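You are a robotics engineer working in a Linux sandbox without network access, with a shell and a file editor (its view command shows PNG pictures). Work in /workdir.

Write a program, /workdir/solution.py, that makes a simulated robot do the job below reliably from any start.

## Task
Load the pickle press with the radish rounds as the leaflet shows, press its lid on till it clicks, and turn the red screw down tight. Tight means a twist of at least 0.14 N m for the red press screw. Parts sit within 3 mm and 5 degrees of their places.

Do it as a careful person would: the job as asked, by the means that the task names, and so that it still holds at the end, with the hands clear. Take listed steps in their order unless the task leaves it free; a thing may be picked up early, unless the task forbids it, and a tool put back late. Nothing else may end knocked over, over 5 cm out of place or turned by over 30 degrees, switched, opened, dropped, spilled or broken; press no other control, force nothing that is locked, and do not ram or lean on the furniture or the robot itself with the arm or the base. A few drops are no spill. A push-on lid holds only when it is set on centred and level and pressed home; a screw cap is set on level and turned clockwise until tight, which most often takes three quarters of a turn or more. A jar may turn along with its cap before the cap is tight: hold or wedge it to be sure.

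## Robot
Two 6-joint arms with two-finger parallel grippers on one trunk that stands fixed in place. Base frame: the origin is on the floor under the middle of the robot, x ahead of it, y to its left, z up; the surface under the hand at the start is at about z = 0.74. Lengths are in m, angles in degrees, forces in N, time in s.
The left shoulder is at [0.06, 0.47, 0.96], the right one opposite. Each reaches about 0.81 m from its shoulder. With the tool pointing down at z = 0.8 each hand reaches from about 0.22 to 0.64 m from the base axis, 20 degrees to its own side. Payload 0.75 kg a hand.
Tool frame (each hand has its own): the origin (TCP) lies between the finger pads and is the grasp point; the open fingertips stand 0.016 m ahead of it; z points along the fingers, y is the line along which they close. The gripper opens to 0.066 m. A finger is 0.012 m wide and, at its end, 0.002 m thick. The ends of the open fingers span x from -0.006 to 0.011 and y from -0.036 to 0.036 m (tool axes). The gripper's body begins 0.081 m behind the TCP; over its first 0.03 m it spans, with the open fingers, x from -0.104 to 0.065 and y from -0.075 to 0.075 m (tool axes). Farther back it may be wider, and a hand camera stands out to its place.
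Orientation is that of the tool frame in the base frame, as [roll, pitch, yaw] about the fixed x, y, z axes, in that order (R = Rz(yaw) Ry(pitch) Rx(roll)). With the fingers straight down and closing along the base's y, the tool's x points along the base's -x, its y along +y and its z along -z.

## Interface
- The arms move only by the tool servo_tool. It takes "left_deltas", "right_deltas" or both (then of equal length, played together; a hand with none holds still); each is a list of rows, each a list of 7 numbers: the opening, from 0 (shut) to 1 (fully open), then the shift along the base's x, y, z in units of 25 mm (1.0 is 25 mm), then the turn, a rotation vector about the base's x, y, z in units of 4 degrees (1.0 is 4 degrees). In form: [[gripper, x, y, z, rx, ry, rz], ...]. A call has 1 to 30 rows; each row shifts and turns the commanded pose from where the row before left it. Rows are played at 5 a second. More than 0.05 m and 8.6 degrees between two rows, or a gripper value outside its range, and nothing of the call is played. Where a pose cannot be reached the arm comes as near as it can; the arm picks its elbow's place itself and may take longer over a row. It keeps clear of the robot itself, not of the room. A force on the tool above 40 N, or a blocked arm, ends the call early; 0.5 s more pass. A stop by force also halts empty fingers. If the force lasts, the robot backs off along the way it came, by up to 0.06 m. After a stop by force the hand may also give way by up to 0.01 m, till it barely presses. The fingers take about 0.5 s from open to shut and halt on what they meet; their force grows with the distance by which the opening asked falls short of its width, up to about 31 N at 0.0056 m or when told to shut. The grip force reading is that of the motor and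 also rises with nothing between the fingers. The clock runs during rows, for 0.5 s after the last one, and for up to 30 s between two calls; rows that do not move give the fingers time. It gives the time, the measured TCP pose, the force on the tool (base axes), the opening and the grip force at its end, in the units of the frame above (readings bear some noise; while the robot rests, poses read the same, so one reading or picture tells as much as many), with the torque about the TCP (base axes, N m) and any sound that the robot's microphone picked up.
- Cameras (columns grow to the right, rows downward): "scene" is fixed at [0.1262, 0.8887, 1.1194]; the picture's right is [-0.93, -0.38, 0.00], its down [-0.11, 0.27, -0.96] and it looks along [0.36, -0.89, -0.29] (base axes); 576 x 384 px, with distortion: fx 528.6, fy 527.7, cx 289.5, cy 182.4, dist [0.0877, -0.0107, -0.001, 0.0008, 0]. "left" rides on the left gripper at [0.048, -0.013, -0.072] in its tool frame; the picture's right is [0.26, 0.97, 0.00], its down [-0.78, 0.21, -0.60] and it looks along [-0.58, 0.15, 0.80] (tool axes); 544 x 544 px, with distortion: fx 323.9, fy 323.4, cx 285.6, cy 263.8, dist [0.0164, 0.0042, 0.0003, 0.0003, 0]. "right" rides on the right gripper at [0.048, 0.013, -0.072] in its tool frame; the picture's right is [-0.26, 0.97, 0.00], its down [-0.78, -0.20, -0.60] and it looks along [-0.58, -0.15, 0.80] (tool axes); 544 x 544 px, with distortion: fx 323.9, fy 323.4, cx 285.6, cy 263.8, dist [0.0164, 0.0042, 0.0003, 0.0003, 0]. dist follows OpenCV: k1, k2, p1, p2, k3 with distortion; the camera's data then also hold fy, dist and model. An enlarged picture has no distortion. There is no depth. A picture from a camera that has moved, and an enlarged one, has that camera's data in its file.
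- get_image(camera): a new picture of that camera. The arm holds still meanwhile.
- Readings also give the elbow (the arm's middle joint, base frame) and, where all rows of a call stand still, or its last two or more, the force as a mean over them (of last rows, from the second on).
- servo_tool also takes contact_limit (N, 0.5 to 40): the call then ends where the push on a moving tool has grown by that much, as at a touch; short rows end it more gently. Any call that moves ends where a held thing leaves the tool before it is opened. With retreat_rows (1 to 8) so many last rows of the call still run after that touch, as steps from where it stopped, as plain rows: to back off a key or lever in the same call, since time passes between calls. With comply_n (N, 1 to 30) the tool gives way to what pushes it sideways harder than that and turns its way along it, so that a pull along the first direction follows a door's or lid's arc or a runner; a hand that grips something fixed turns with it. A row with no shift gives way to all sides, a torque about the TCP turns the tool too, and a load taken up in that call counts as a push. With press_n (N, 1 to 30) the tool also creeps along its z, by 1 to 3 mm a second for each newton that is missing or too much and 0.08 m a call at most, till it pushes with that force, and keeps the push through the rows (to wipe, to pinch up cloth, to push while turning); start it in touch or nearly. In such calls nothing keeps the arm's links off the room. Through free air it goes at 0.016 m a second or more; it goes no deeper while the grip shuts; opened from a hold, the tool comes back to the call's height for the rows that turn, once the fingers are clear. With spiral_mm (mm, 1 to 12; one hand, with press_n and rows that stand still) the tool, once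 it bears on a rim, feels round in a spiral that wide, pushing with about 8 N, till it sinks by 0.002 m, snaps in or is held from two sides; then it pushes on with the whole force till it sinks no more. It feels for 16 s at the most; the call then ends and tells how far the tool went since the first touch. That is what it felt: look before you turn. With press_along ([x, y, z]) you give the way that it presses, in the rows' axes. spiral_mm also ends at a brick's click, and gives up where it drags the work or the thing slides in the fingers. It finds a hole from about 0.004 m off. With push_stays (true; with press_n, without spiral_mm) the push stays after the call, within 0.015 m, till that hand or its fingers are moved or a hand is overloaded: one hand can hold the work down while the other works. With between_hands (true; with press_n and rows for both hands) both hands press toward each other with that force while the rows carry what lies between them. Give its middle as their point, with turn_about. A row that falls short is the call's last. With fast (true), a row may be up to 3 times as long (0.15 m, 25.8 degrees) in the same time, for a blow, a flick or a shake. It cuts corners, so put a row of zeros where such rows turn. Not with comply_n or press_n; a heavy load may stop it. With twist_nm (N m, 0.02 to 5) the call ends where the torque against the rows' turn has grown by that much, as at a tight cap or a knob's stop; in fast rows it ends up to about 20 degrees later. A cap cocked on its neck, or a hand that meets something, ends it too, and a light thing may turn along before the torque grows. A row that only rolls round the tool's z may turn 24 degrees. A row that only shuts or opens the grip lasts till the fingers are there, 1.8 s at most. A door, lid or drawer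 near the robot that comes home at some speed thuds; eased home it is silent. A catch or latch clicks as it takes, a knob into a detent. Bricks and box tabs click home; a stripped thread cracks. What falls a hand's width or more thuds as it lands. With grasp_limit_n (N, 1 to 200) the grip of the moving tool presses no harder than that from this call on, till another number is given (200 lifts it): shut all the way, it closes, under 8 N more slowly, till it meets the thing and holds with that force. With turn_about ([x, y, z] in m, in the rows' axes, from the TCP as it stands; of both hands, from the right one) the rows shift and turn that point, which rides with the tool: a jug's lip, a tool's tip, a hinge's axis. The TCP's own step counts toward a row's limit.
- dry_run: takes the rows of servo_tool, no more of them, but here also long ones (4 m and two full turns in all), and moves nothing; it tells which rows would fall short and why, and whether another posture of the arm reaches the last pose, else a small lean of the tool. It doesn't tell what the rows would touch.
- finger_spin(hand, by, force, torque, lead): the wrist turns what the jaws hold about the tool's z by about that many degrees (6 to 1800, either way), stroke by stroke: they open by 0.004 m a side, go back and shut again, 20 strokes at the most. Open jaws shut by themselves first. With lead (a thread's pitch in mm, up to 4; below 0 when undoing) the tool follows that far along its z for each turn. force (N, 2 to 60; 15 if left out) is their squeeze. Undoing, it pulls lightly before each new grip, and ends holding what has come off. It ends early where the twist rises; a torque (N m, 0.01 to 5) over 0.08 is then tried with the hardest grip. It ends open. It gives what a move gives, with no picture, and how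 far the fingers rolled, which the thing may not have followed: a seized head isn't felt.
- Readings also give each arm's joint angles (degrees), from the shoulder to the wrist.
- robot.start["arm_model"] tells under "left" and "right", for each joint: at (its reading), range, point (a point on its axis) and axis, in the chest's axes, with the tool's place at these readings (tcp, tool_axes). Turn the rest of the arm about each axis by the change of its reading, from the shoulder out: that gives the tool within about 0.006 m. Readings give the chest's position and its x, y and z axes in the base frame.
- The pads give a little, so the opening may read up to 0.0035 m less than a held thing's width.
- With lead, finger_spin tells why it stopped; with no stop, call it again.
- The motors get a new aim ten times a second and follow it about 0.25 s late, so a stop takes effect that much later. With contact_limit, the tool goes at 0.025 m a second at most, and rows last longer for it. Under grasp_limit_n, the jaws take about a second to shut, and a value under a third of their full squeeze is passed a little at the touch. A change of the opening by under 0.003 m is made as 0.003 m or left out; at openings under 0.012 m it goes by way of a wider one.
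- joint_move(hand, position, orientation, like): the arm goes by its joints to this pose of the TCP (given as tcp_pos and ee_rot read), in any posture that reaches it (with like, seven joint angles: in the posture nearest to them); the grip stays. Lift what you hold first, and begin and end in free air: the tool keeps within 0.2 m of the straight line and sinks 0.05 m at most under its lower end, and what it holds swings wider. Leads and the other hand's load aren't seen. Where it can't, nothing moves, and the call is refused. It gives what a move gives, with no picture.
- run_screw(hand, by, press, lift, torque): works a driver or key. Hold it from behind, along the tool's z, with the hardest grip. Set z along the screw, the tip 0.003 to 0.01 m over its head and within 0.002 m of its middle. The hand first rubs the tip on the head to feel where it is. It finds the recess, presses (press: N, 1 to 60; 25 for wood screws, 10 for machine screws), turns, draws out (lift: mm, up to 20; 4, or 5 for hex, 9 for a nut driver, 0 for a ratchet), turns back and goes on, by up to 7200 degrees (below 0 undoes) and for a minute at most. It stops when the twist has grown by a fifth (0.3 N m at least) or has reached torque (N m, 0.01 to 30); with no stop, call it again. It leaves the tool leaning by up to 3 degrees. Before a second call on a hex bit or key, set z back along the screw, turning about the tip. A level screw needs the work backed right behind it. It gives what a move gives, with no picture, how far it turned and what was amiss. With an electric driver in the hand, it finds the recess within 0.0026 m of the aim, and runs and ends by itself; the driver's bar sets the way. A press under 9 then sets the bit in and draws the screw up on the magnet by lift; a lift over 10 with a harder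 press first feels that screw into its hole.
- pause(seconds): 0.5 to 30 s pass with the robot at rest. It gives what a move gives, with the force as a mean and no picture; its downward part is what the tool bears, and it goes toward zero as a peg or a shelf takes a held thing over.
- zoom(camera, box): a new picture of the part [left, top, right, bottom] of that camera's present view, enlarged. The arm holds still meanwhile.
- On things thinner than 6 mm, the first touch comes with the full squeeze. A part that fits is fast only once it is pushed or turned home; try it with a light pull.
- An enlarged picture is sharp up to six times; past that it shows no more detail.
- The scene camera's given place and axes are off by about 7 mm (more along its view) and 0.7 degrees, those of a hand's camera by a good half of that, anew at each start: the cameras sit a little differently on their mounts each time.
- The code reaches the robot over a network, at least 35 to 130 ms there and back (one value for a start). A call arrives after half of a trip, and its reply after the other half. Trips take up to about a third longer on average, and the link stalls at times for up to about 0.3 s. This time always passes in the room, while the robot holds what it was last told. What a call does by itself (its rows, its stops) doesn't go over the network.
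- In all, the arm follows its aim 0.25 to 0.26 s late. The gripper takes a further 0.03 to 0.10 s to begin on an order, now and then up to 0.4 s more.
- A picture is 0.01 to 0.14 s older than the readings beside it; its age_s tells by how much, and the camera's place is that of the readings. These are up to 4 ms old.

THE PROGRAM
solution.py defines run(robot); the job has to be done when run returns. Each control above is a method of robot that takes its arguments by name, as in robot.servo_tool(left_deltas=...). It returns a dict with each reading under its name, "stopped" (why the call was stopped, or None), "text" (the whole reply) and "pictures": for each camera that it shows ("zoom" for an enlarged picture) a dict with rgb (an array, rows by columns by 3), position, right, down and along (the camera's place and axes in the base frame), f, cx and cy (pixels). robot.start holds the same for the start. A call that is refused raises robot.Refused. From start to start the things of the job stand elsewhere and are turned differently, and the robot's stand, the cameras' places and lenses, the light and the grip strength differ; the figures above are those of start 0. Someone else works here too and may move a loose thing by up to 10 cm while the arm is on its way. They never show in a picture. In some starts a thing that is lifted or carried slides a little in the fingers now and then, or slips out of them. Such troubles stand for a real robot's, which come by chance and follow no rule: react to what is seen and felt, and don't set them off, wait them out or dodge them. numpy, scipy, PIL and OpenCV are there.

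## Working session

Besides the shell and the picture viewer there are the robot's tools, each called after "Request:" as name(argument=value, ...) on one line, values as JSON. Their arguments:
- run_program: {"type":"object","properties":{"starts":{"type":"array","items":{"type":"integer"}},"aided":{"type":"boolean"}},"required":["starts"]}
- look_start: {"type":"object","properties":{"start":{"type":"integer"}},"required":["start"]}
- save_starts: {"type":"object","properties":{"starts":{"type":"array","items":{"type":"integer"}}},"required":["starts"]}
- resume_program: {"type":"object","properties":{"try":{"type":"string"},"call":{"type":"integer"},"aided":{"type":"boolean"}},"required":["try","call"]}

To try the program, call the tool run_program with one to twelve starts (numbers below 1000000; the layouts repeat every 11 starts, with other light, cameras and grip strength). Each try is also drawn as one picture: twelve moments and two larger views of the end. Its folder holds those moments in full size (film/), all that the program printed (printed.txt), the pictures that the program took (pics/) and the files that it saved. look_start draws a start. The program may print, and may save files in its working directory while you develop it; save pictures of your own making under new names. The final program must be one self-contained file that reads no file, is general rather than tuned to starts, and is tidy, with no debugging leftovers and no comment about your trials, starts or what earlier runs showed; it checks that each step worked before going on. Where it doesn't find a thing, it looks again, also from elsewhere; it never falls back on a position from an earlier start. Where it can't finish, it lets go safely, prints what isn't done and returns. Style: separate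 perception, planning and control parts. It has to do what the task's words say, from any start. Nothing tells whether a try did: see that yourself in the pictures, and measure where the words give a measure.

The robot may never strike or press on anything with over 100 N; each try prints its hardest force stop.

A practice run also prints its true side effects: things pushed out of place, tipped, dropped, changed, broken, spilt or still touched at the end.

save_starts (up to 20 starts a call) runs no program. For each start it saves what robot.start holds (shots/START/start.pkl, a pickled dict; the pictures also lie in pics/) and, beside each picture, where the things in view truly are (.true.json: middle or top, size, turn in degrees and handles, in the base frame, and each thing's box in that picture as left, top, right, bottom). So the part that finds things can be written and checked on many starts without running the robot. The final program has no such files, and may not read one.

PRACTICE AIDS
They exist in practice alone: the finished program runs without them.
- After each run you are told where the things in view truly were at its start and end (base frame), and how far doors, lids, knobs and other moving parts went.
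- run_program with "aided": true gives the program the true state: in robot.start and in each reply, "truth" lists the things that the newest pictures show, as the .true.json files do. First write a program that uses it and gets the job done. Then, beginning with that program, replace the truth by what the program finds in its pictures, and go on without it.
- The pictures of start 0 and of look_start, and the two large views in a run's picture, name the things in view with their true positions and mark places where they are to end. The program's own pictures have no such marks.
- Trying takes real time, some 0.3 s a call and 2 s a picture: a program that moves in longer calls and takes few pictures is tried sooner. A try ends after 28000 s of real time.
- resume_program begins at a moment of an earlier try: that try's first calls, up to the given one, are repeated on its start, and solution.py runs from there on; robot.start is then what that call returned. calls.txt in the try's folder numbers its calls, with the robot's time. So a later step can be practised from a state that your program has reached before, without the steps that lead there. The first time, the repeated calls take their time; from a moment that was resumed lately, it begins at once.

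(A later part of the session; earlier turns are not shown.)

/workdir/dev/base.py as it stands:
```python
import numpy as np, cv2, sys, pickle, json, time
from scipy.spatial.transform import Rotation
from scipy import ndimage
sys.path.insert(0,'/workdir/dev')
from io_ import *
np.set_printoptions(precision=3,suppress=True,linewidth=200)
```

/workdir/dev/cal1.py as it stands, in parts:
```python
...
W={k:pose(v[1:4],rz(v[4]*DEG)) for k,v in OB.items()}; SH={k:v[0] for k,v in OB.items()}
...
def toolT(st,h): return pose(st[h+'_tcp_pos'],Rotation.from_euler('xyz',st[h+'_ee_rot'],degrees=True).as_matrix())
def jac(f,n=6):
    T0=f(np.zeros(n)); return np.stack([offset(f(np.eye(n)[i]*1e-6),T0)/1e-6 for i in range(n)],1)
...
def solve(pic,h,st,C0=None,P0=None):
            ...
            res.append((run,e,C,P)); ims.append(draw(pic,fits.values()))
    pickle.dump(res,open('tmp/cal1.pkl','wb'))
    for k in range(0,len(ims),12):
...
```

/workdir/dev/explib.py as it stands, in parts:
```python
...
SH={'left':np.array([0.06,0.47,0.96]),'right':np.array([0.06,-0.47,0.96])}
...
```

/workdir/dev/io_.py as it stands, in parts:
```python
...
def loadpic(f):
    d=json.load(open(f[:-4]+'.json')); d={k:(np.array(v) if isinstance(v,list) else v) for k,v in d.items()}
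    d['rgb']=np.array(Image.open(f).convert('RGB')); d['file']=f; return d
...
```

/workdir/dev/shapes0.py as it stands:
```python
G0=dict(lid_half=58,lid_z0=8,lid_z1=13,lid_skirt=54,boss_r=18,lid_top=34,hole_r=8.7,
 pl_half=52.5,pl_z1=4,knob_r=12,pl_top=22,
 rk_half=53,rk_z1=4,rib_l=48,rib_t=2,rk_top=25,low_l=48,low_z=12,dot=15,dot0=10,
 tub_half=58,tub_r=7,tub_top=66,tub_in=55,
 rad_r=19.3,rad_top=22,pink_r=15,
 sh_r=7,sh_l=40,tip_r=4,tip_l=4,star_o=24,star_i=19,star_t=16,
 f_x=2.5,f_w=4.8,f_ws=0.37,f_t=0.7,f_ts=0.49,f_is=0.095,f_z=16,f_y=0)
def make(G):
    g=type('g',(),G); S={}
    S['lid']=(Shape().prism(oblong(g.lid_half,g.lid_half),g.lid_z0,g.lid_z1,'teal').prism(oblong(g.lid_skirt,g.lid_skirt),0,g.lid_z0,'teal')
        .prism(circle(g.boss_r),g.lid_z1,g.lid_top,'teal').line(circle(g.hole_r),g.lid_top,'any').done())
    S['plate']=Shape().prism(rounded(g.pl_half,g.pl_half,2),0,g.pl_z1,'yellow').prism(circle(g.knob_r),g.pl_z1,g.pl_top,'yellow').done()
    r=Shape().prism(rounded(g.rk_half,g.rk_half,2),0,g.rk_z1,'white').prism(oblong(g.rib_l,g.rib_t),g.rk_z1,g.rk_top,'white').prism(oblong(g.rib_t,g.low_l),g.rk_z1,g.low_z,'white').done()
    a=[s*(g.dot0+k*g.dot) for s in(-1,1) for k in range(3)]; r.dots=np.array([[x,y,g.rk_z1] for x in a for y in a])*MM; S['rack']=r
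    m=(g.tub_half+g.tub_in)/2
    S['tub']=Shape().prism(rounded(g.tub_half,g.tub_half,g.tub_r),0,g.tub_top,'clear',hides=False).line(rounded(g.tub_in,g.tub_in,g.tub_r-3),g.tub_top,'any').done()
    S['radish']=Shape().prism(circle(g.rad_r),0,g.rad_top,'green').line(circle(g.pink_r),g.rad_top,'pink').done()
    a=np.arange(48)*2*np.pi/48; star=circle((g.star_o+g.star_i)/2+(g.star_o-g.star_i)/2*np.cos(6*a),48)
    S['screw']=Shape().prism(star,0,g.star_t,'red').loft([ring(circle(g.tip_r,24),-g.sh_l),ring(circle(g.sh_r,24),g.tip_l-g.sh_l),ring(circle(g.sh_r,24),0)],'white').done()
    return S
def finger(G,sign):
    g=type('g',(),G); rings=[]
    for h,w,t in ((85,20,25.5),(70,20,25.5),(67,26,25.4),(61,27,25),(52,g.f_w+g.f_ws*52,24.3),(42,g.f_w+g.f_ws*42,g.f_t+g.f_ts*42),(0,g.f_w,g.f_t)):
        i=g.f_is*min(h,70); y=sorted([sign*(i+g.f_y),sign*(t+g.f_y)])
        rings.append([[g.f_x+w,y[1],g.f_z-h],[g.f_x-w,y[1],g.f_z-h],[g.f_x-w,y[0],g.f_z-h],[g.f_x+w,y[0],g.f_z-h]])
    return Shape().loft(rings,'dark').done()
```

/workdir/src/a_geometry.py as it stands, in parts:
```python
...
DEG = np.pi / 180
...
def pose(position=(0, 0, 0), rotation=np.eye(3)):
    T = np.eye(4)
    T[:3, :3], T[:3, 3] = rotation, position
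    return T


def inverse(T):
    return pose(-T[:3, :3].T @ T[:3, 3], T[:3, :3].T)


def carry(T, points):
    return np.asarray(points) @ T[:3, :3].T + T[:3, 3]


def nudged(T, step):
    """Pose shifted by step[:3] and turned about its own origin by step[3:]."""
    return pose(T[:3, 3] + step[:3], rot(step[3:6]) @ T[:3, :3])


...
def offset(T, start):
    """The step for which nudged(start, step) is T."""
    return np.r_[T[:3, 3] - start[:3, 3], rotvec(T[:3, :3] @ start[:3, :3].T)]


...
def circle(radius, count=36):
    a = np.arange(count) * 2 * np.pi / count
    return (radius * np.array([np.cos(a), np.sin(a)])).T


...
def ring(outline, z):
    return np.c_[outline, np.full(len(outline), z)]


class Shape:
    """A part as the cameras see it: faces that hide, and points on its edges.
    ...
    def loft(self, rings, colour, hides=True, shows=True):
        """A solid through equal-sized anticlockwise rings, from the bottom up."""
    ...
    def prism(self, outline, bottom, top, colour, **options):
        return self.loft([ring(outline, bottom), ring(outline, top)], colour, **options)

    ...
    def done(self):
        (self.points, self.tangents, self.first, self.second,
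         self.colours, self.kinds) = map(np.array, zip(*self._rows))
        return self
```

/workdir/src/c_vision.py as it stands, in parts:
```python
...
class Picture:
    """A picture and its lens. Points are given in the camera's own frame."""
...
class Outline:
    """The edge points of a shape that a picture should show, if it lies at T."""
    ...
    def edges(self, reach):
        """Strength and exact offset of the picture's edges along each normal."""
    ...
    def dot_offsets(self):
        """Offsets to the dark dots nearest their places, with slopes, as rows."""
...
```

View /workdir/tmp/c0.png

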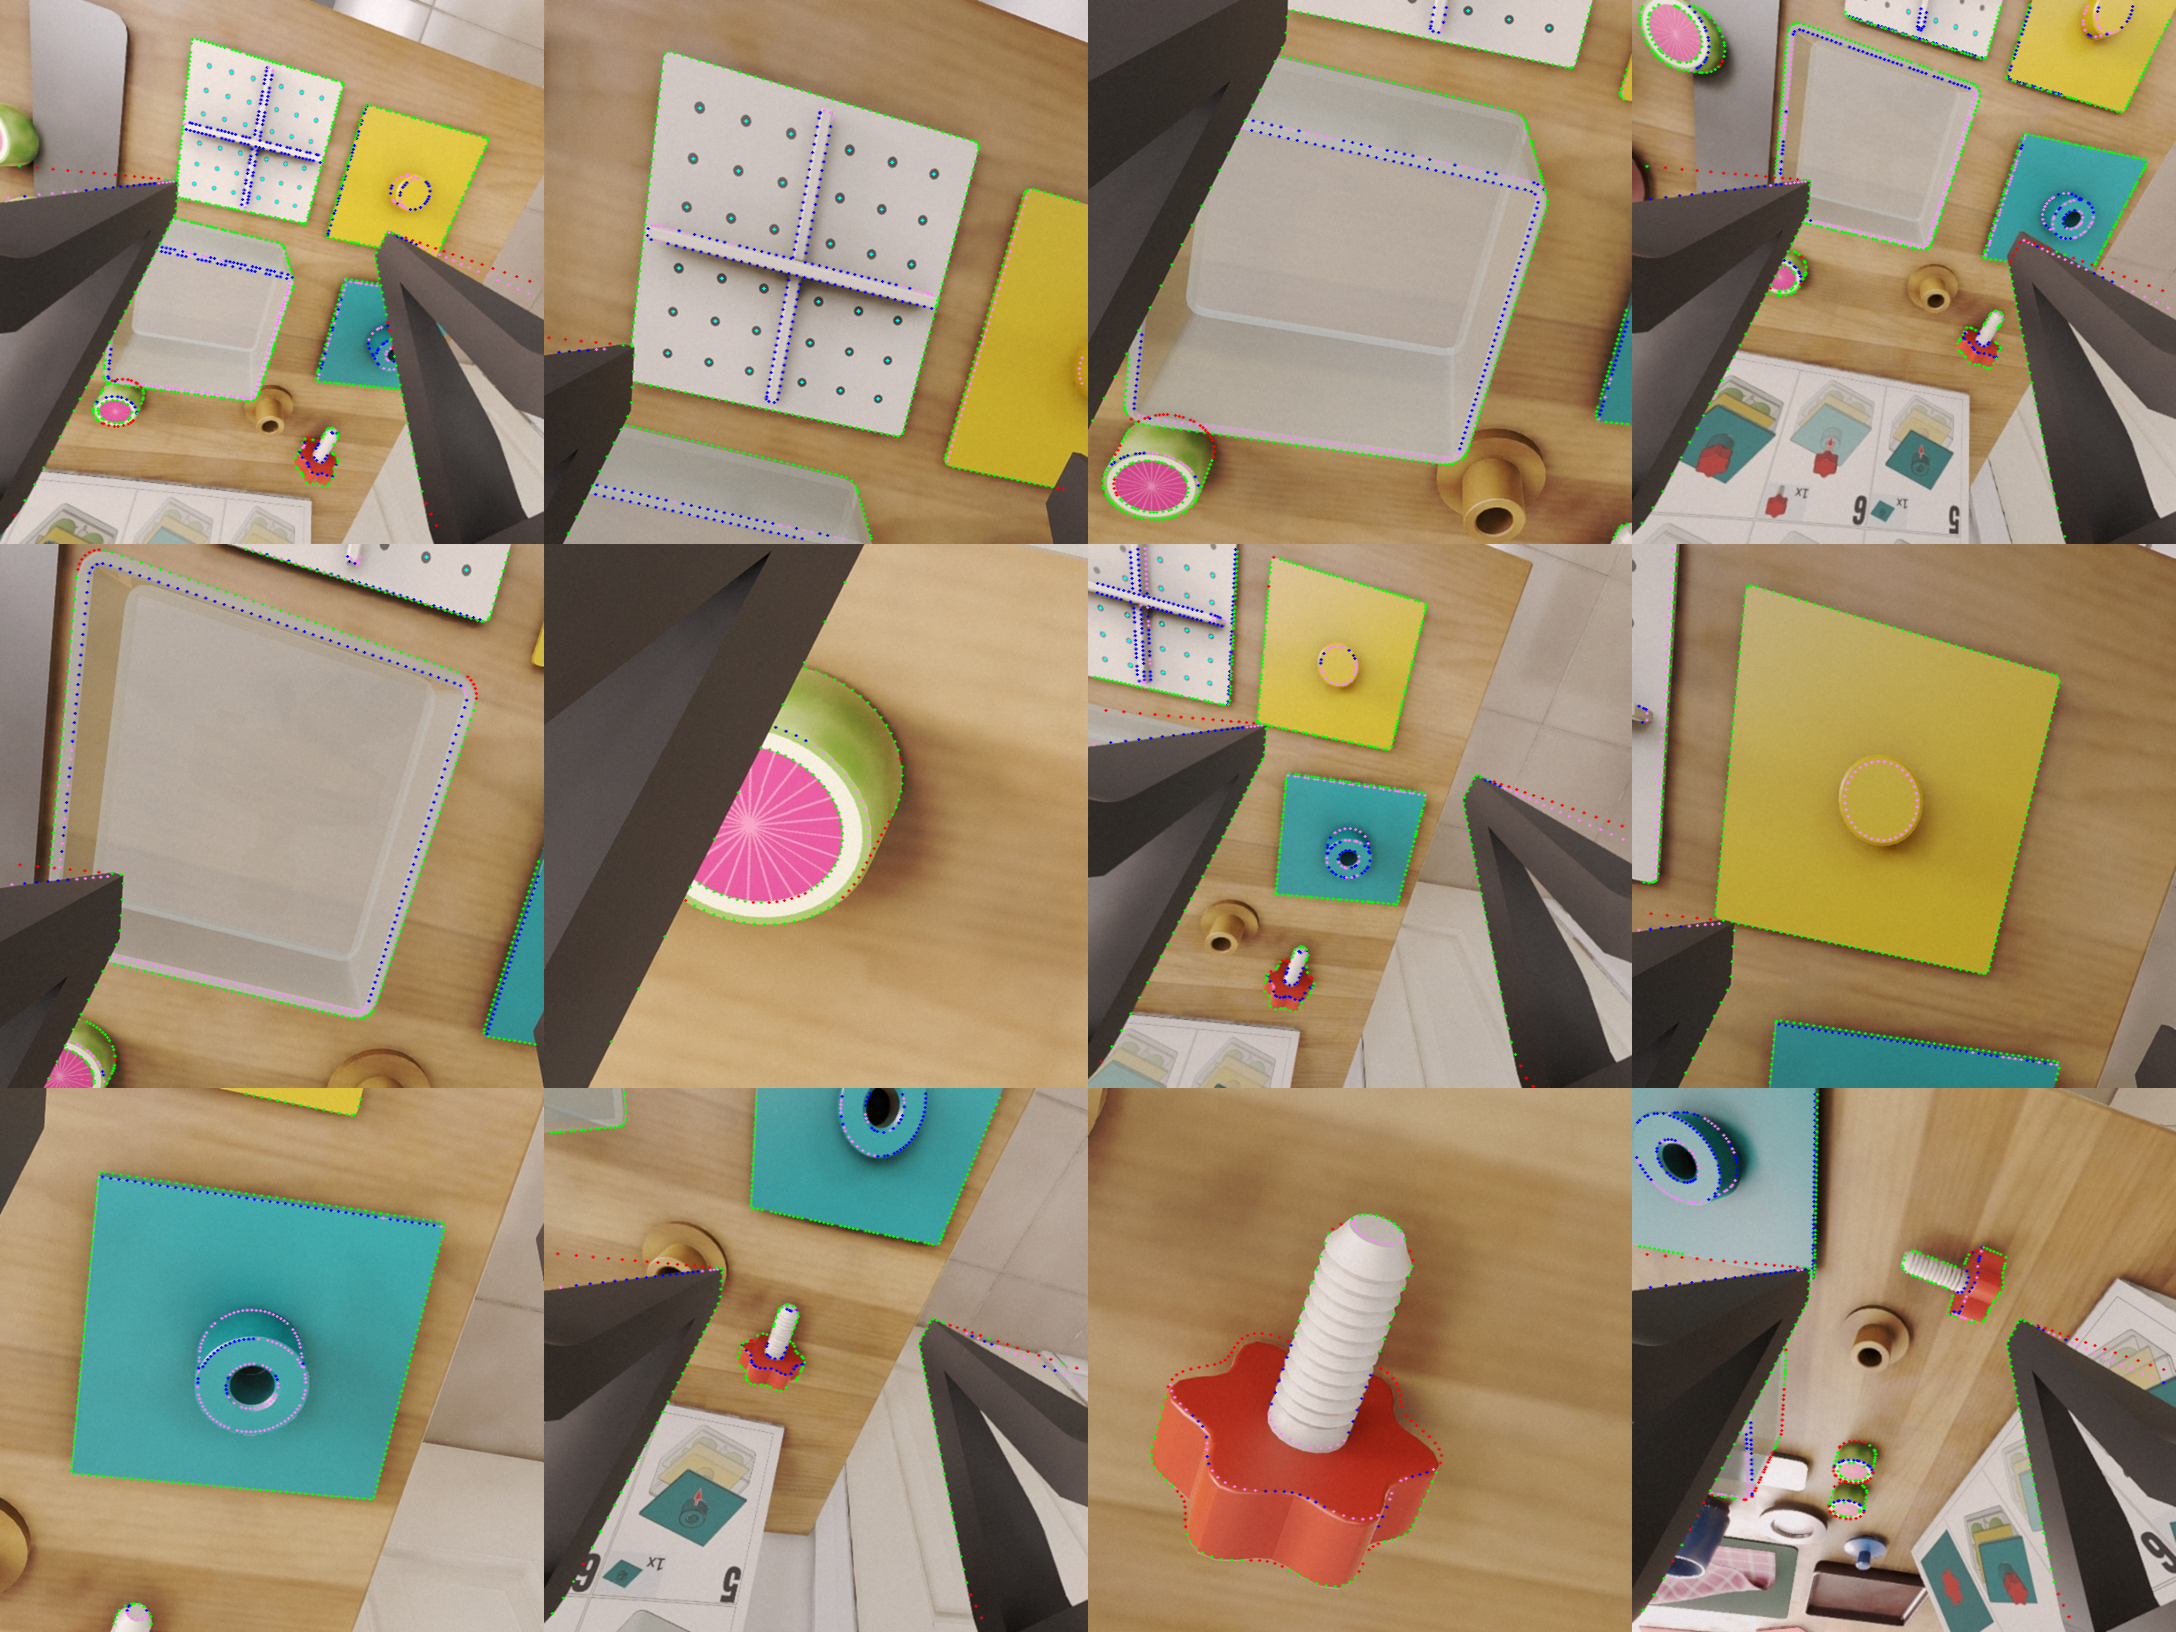

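```bash
cd /workdir; python3 dev/cal1.py runs/005_start0 runs/004_start0 runs/004_start11 > tmp/o.txt
python3 - <<'EOF'
s=open('/workdir/dev/shapes0.py').read()
s=s[:s.index('def finger')]+'''def finger(G,sign):
    g=type('g',(),G); rings=[]
    for h,t,ex in ((62,25,4),(42,g.f_t+g.f_ts*42,0),(0,g.f_t,0)):
        i=g.f_is*h; z=g.f_z-h
        r=[[g.f_x+g.f_w+g.f_po*h+ex,t,z],[g.f_x-g.f_w-g.f_mo*h,t,z],[g.f_x-g.f_w-g.f_mi*h,i,z],[g.f_x+g.f_w+g.f_pi*h+ex,i,z]]
        r=np.array(r)+[0,g.f_y,0]; rings.append(r if sign>0 else r[::-1]*[1,-1,1])
    return Shape().loft(rings,'dark').done()
'''
s=s.replace("f_ws=0.37","f_po=0.25,f_pi=0.3,f_mo=0.37,f_mi=0.37").replace("star_o=24,star_i=19","star_o=23.8,star_i=18.5,star_2=0").replace("np.cos(6*a),48)","np.cos(6*a)+g.star_2*(np.cos(12*a)-1),48)").replace("knob_r=12","knob_r=13").replace("tub_r=7","tub_r=8")
s=s.replace("S['radish']=Shape().prism(circle(g.rad_r),0,g.rad_top,'green')","S['radish']=Shape().loft([ring(circle(g.rad_b),0),ring(circle(g.rad_r),4),ring(circle(g.rad_r),18),ring(circle(g.rad_t),g.rad_top)],'green')").replace("rad_r=19.3","rad_r=19.3,rad_b=18.5,rad_t=18.5")
open('/workdir/dev/shapes0.py','w').write(s)
EOF
cat > dev/cal2.py <<'EOF'
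__name__='x'; exec(open('dev/cal1.py').read())
res=pickle.load(open('tmp/cal1.pkl','rb')); G=dict(G0); keys=list(G)
pics=[Picture(loadpic(e['file'])) for _,e,_,_ in res]
cams=[];ci=[]
for run,e,C,P in res:
    if e['name']!='zoom': cams.append(C)
    ci.append(len(cams)-1)
mk=sorted({(r.split('_')[1],e['args']['camera']) for r,e,_,_ in res}); mi=[mk.index((r.split('_')[1],e['args']['camera'])) for r,e,_,_ in res]
M={}
for (r,e,_,_),p,m in zip(res,pics,mi): M.setdefault(m,inverse(p.stated)@toolT(e['state'],e['args']['camera']))
M0=dict(M); W0=dict(W); ok=list(W); sh=np.zeros(2)
oG=0;oC=len(keys);oW=oC+6*len(cams);oM=oW+6*len(W);oS=oM+6*len(M);N=oS+2
def allsh(G): S=make(G); S[1]=finger(G,1); S[-1]=finger(G,-1); return S
def jac2(f): return jac(f)
for it,width in enumerate([5,4,3,2.5,2,1.5,1.2,1,1,1]):
    S=allsh(G); dS={}
    for k in keys:
        S2=allsh({**G,k:G[k]+1e-5})
        for n in S:
            if S2[n].points.shape!=S[n].points.shape: S2=allsh({**G,k:G[k]-1e-5}); sg=-1; break
        else: sg=1
        for n in S:
            d=sg*(np.r_[S2[n].points,S2[n].dots]-np.r_[S[n].points,S[n].dots])/1e-5
            if abs(d).max()>1e-9: dS.setdefault(n,[]).append((keys.index(k),d))
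    H=np.zeros((N,N)); b=np.zeros(N); st={}
    for (run,e,_,_),pic,c,m in zip(res,pics,ci,mi):
        h=e['args']['camera']; C=cams[c]; w=e['state'][h+'_width']/2; z=int(e['name']=='zoom')
        if it==0: pic.c0=pic.centre.copy()
        pic.centre=pic.c0+sh[z]
        items=[(s,M[m]@pose([0,s*w,0]),[(oM+6*m,jac(lambda d:nudged(M[m],d)@pose([0,s*w,0])))]) for s in(1,-1)]
        items+=[(SH[k],inverse(C)@W[k],[(oC+6*c,jac(lambda d:inverse(nudged(C,d))@W[k])),(oW+6*ok.index(k),jac(lambda d:inverse(C)@nudged(W[k],d)))]) for k in W]
        tri=[carry(T,S[n].triangles) for n,T,_ in items]
        for a,(n,T,Js) in enumerate(items):
            o=Outline(pic,S[n],T,np.concatenate(tri[:a]+tri[a+1:]))
            if len(o.index)<6: continue
            s_,of=o.edges(12); mt=s_*np.exp(-(of/width)**2/2); bi=mt.argmax(1); r=of[np.arange(len(of)),bi]; wt=mt.max(1)*np.where(o.signed,1,.3)
            if n in(1,-1): wt*=(S[n].points[o.index,2]>-0.022)
            dr,ds,di=o.dot_offsets(); sl=np.r_[o.slopes,ds]; r=np.r_[r,dr]; wt=np.r_[wt,3/(1+(dr/width)**4)]; idx=np.r_[o.index,np.repeat(di,2)+len(S[n].points)]
            J=np.zeros((len(r),N))
            for off,Jx in Js: J[:,off:off+6]=sl@Jx
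            for gi,d in dS.get(n,[]): J[:,gi]=((d[idx]@T[:3,:3].T)*sl[:,:3]).sum(1)
            J[:,oS+z]=np.r_[o.normals.sum(1),np.ones(len(dr))]
            wt=wt*(2 if z else 1); H+=J.T@(J*wt[:,None]); b+=J.T@(wt*r); st.setdefault(n,[]).append((wt*r*r).sum()/max(wt.sum(),1e-9))
    pr=np.zeros(N); x=np.zeros(N)
    for i,k in enumerate(keys): pr[i]=1/({'lid_half':.1,'tub_half':.3,'f_x':.3,'f_z':.2,'f_y':.3,'lid_top':.4,'pl_top':.4,'rk_top':.4}.get(k,.1 if k in('f_po','f_pi','f_mo','f_mi','f_ts','f_is') else 2))**2; x[i]=G[k]-G0[k]
    pr[oC:oW]=1e2
    for i,k in enumerate(ok):
        s6=[.4e-3,.4e-3,1e-5,1e-5,1e-5,.4*DEG if SH[k]!='radish' else 1e-5] if k!='screw' else [2e-3]*3+[2*DEG]*3
        if k=='r3': s6[2]=3e-4
        pr[oW+6*i:oW+6*i+6]=1/np.array(s6)**2; x[oW+6*i:oW+6*i+6]=offset(W[k],W0[k])
    for m in M: pr[oM+6*m:oM+6*m+6]=1/np.array([3e-3]*3+[.3*DEG]*3)**2; x[oM+6*m:oM+6*m+6]=offset(M[m],M0[m])
    pr[oS:]=1; x[oS:]=sh
    d=np.linalg.solve(H+np.diag(pr),b-pr*x)
    for i,k in enumerate(keys): G[k]+=d[i]
    cams=[nudged(C,d[oC+6*i:]) for i,C in enumerate(cams)]
    for i,k in enumerate(ok): W[k]=nudged(W[k],d[oW+6*i:])
    for m in M: M[m]=nudged(M[m],d[oM+6*m:])
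    sh=sh+d[oS:]
print({n:round(float(np.sqrt(np.mean(v))),2) for n,v in st.items()},'shift',sh)
sd=np.sqrt(np.diag(np.linalg.inv(H+np.diag(pr))))
print(', '.join(f'{k}={G[k]:.2f}({sd[i]:.2f})' for i,k in enumerate(keys)))
for k in W: o=offset(W[k],W0[k]); print(k,(o[:3]*1e3).round(2),(o[3:]/DEG).round(2),end='; ')
print()
for m in M: o=offset(inverse(M[m]),inverse(M0[m])); print(mk[m],(o[:3]*1e3).round(2),(o[3:]/DEG).round(2))
pickle.dump((G,W,[(r,e,cams[c],M[m]) for (r,e,_,_),c,m in zip(res,ci,mi) if e['name']!='zoom']),open('tmp/cal2.pkl','wb'))
EOF
time python3 dev/cal2.py
```

```text
{1: 0.77, -1: 0.26, 'lid': 0.29, 'plate': 0.3, 'rack': 0.32, 'tub': 0.36, 'radish': 0.5, 'screw': 0.37} shift [-0.475 -0.548]
lid_half=58.08(0.05), lid_z0=5.04(0.09), lid_z1=7.97(0.08), lid_skirt=53.85(0.33), boss_r=18.94(0.04), lid_top=29.75(0.11), hole_r=7.34(0.06), pl_half=52.69(0.05), pl_z1=1.47(0.08), knob_r=13.83(0.04), pl_top=18.10(0.16), rk_half=52.88(0.05), rk_z1=2.93(0.05), rib_l=48.80(0.11), rib_t=1.84(0.02), rk_top=21.67(0.11), low_l=48.91(0.10), low_z=10.22(0.09), dot=15.07(0.02), dot0=9.92(0.02), tub_half=58.17(0.05), tub_r=8.39(0.07), tub_top=62.15(0.07), tub_in=54.15(0.05), rad_r=19.67(0.03), rad_b=19.51(0.05), rad_t=19.18(0.03), rad_top=19.08(0.08), pink_r=14.44(0.02), sh_r=6.99(0.02), sh_l=40.52(0.07), tip_r=4.55(0.05), tip_l=4.47(0.14), star_o=23.85(0.04), star_i=17.85(0.06), star_2=0.13(0.03), star_t=15.23(0.04), f_x=2.50(0.29), f_w=5.03(0.04), f_po=0.20(0.01), f_pi=0.30(0.00), f_mo=0.37(0.10), f_mi=0.35(0.01), f_t=1.51(0.08), f_ts=0.44(0.02), f_is=0.09(0.01), f_z=16.00(0.20), f_y=0.00(0.26)
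lid [ 0.02  0.29 -0.  ] [ 0.   -0.    0.05]; plate [ 0.06 -0.14 -0.  ] [ 0.   -0.   -0.12]; rack [-0.07  0.15  0.01] [ 0.   -0.    0.03]; tub [-0.56 -0.19 -0.01] [-0.   -0.   -0.46]; r1 [-0.01 -0.   -0.  ] [-0. -0.  0.]; r2 [ 0.44 -0.22 -0.  ] [-0.  0. -0.]; r3 [0.1  0.09 0.16] [-0. -0.  0.]; screw [ 0.61  0.38 -3.33] [-0.46 -0.08  0.25]; 
('start0', 'left') [ 2.53  0.65 -1.22] [-0.33  0.15 -0.04]
('start0', 'right') [-2.12 -0.89  4.78] [-0.32  0.26 -1.16]
('start11', 'left') [1.27 0.23 1.18] [ 0.13 -0.04 -0.46]
('start11', 'right') [-1.24 -0.44 -3.57] [-0.08 -0.48 -0.17]
real	1m6.627s
user	1m40.280s
sys	0m0.394s
```

```bash
cd /workdir && ls . dev src tmp runs && cat src/a_geometry.py
```

```text
.:
dev
pics
runs
shots
solution.py
src
start0
tmp

dev:
base.py
cal1.py
cal2.py
e1.py
e2.py
explib.py
io_.py
shapes0.py

runs:
002_start0
003_start7
004_start0
004_start11
005_start0

src:
a_geometry.py
c_vision.py

tmp:
a.py
c0.png
c1.png
c2.png
c3.png
c4.png
c5.png
cal1.pkl
cal2.pkl
m.png
m2.png
mont.py
o.txt
scene_a.png
scene_b.png
# ----------------------------------------------------------------------------
# Geometry: rigid poses and the shapes of the parts
# ----------------------------------------------------------------------------
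MM = 1e-3
DEG = np.pi / 180
UP = np.array([0.0, 0.0, 1.0])


def unit(v):
    v = np.asarray(v, float)
    return v / np.maximum(np.linalg.norm(v, axis=-1, keepdims=True), 1e-12)


def rot(vector):
    """Rotation matrix of a rotation vector (radians)."""
    return cv2.Rodrigues(np.array(vector, float))[0]


def rotvec(matrix):
    return Rotation.from_matrix(matrix).as_rotvec()


def rx(a):
    c, s = np.cos(a), np.sin(a)
    return np.array([[1, 0, 0], [0, c, -s], [0, s, c]])


def ry(a):
    c, s = np.cos(a), np.sin(a)
    return np.array([[c, 0, s], [0, 1, 0], [-s, 0, c]])


def rz(a):
    c, s = np.cos(a), np.sin(a)
    return np.array([[c, -s, 0], [s, c, 0], [0, 0, 1]])


def pose(position=(0, 0, 0), rotation=np.eye(3)):
    T = np.eye(4)
    T[:3, :3], T[:3, 3] = rotation, position
    return T


def inverse(T):
    return pose(-T[:3, :3].T @ T[:3, 3], T[:3, :3].T)


def carry(T, points):
    return np.asarray(points) @ T[:3, :3].T + T[:3, 3]


def nudged(T, step):
    """Pose shifted by step[:3] and turned about its own origin by step[3:]."""
    return pose(T[:3, 3] + step[:3], rot(step[3:6]) @ T[:3, :3])


def raised(T, height):
    return pose(T[:3, 3] + height * UP, T[:3, :3])


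def offset(T, start):
    """The step for which nudged(start, step) is T."""
    return np.r_[T[:3, 3] - start[:3, 3], rotvec(T[:3, :3] @ start[:3, :3].T)]


def wrap(angle, period=2 * np.pi):
    return (angle + period / 2) % period - period / 2


def yaw_of(T):
    return np.arctan2(T[1, 0] - T[0, 1], T[0, 0] + T[1, 1])


def tilt_of(T):
    return np.arccos(np.clip(T[2, 2], -1, 1))


def circle(radius, count=36):
    a = np.arange(count) * 2 * np.pi / count
    return (radius * np.array([np.cos(a), np.sin(a)])).T


def rounded(half_x, half_y, radius):
    """Outline of a rectangle with round corners, anticlockwise."""
    arc = np.linspace(0, np.pi / 2, 5)
    return np.concatenate([
        np.c_[sx * (half_x - radius) + radius * np.cos(arc + k * np.pi / 2),
              sy * (half_y - radius) + radius * np.sin(arc + k * np.pi / 2)]
        for k, (sx, sy) in enumerate([(1, 1), (-1, 1), (-1, -1), (1, -1)])])


def oblong(half_x, half_y):
    return np.array([[1, 1], [-1, 1], [-1, -1], [1, -1]]) * [half_x, half_y]


def ring(outline, z):
    return np.c_[outline, np.full(len(outline), z)]


class Shape:
    """A part as the cameras see it: faces that hide, and points on its edges.

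    It is built in millimetres. Each edge point has a tangent, the normals of
    the two faces that meet there, a colour and a kind.
    """
    SOLID, PRINTED = range(2)

    def __init__(self):
        self.triangles = np.zeros((0, 3, 3))
        self.dots = np.zeros((0, 3))
        self._rows = []

    def _edge(self, a, b, first, second, colour, kind):
        count = int(np.ceil(np.linalg.norm(b - a) / 2.6))
        for s in (np.arange(count) + 0.5) / count:
            self._rows.append(((a + s * (b - a)) * MM, unit(b - a), first, second, colour, kind))

    def loft(self, rings, colour, hides=True, shows=True):
        """A solid through equal-sized anticlockwise rings, from the bottom up."""
        rings = np.array(rings, float)
        after = np.roll(rings, -1, axis=1)
        sides = unit(np.cross(after[1:] - rings[:-1], rings[1:] - after[:-1]))
        normals = [np.tile(-UP, (rings.shape[1], 1)), *sides, np.tile(UP, (rings.shape[1], 1))]
        for level in range(len(rings) if shows else 0):
            for k in range(rings.shape[1]):
                self._edge(rings[level, k], after[level, k], normals[level][k],
                           normals[level + 1][k], colour, self.SOLID)
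                if level < len(sides):
                    self._edge(rings[level, k], rings[level + 1, k], sides[level][k],
                               sides[level][k - 1], colour, self.SOLID)
        if hides:
            faces = [np.stack([rings[:-1], after[:-1], after[1:]], 2).reshape(-1, 3, 3),
                     np.stack([rings[:-1], after[1:], rings[1:]], 2).reshape(-1, 3, 3)]
            for end in (0, -1):
                middle = np.tile(rings[end].mean(0), (rings.shape[1], 1))
                faces.append(np.stack([rings[end], after[end], middle], 1))
            self.triangles = np.concatenate([self.triangles] + [f * MM for f in faces])
        return self

    def prism(self, outline, bottom, top, colour, **options):
        return self.loft([ring(outline, bottom), ring(outline, top)], colour, **options)

    def line(self, outline, z, colour):
        """A closed line on a level face, with that colour on its left."""
        points = ring(outline, z)
        for a, b in zip(points, np.roll(points, -1, axis=0)):
            self._edge(a, b, UP, UP, colour, self.PRINTED)
        return self

    def done(self):
        (self.points, self.tangents, self.first, self.second,
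         self.colours, self.kinds) = map(np.array, zip(*self._rows))
        return self
```

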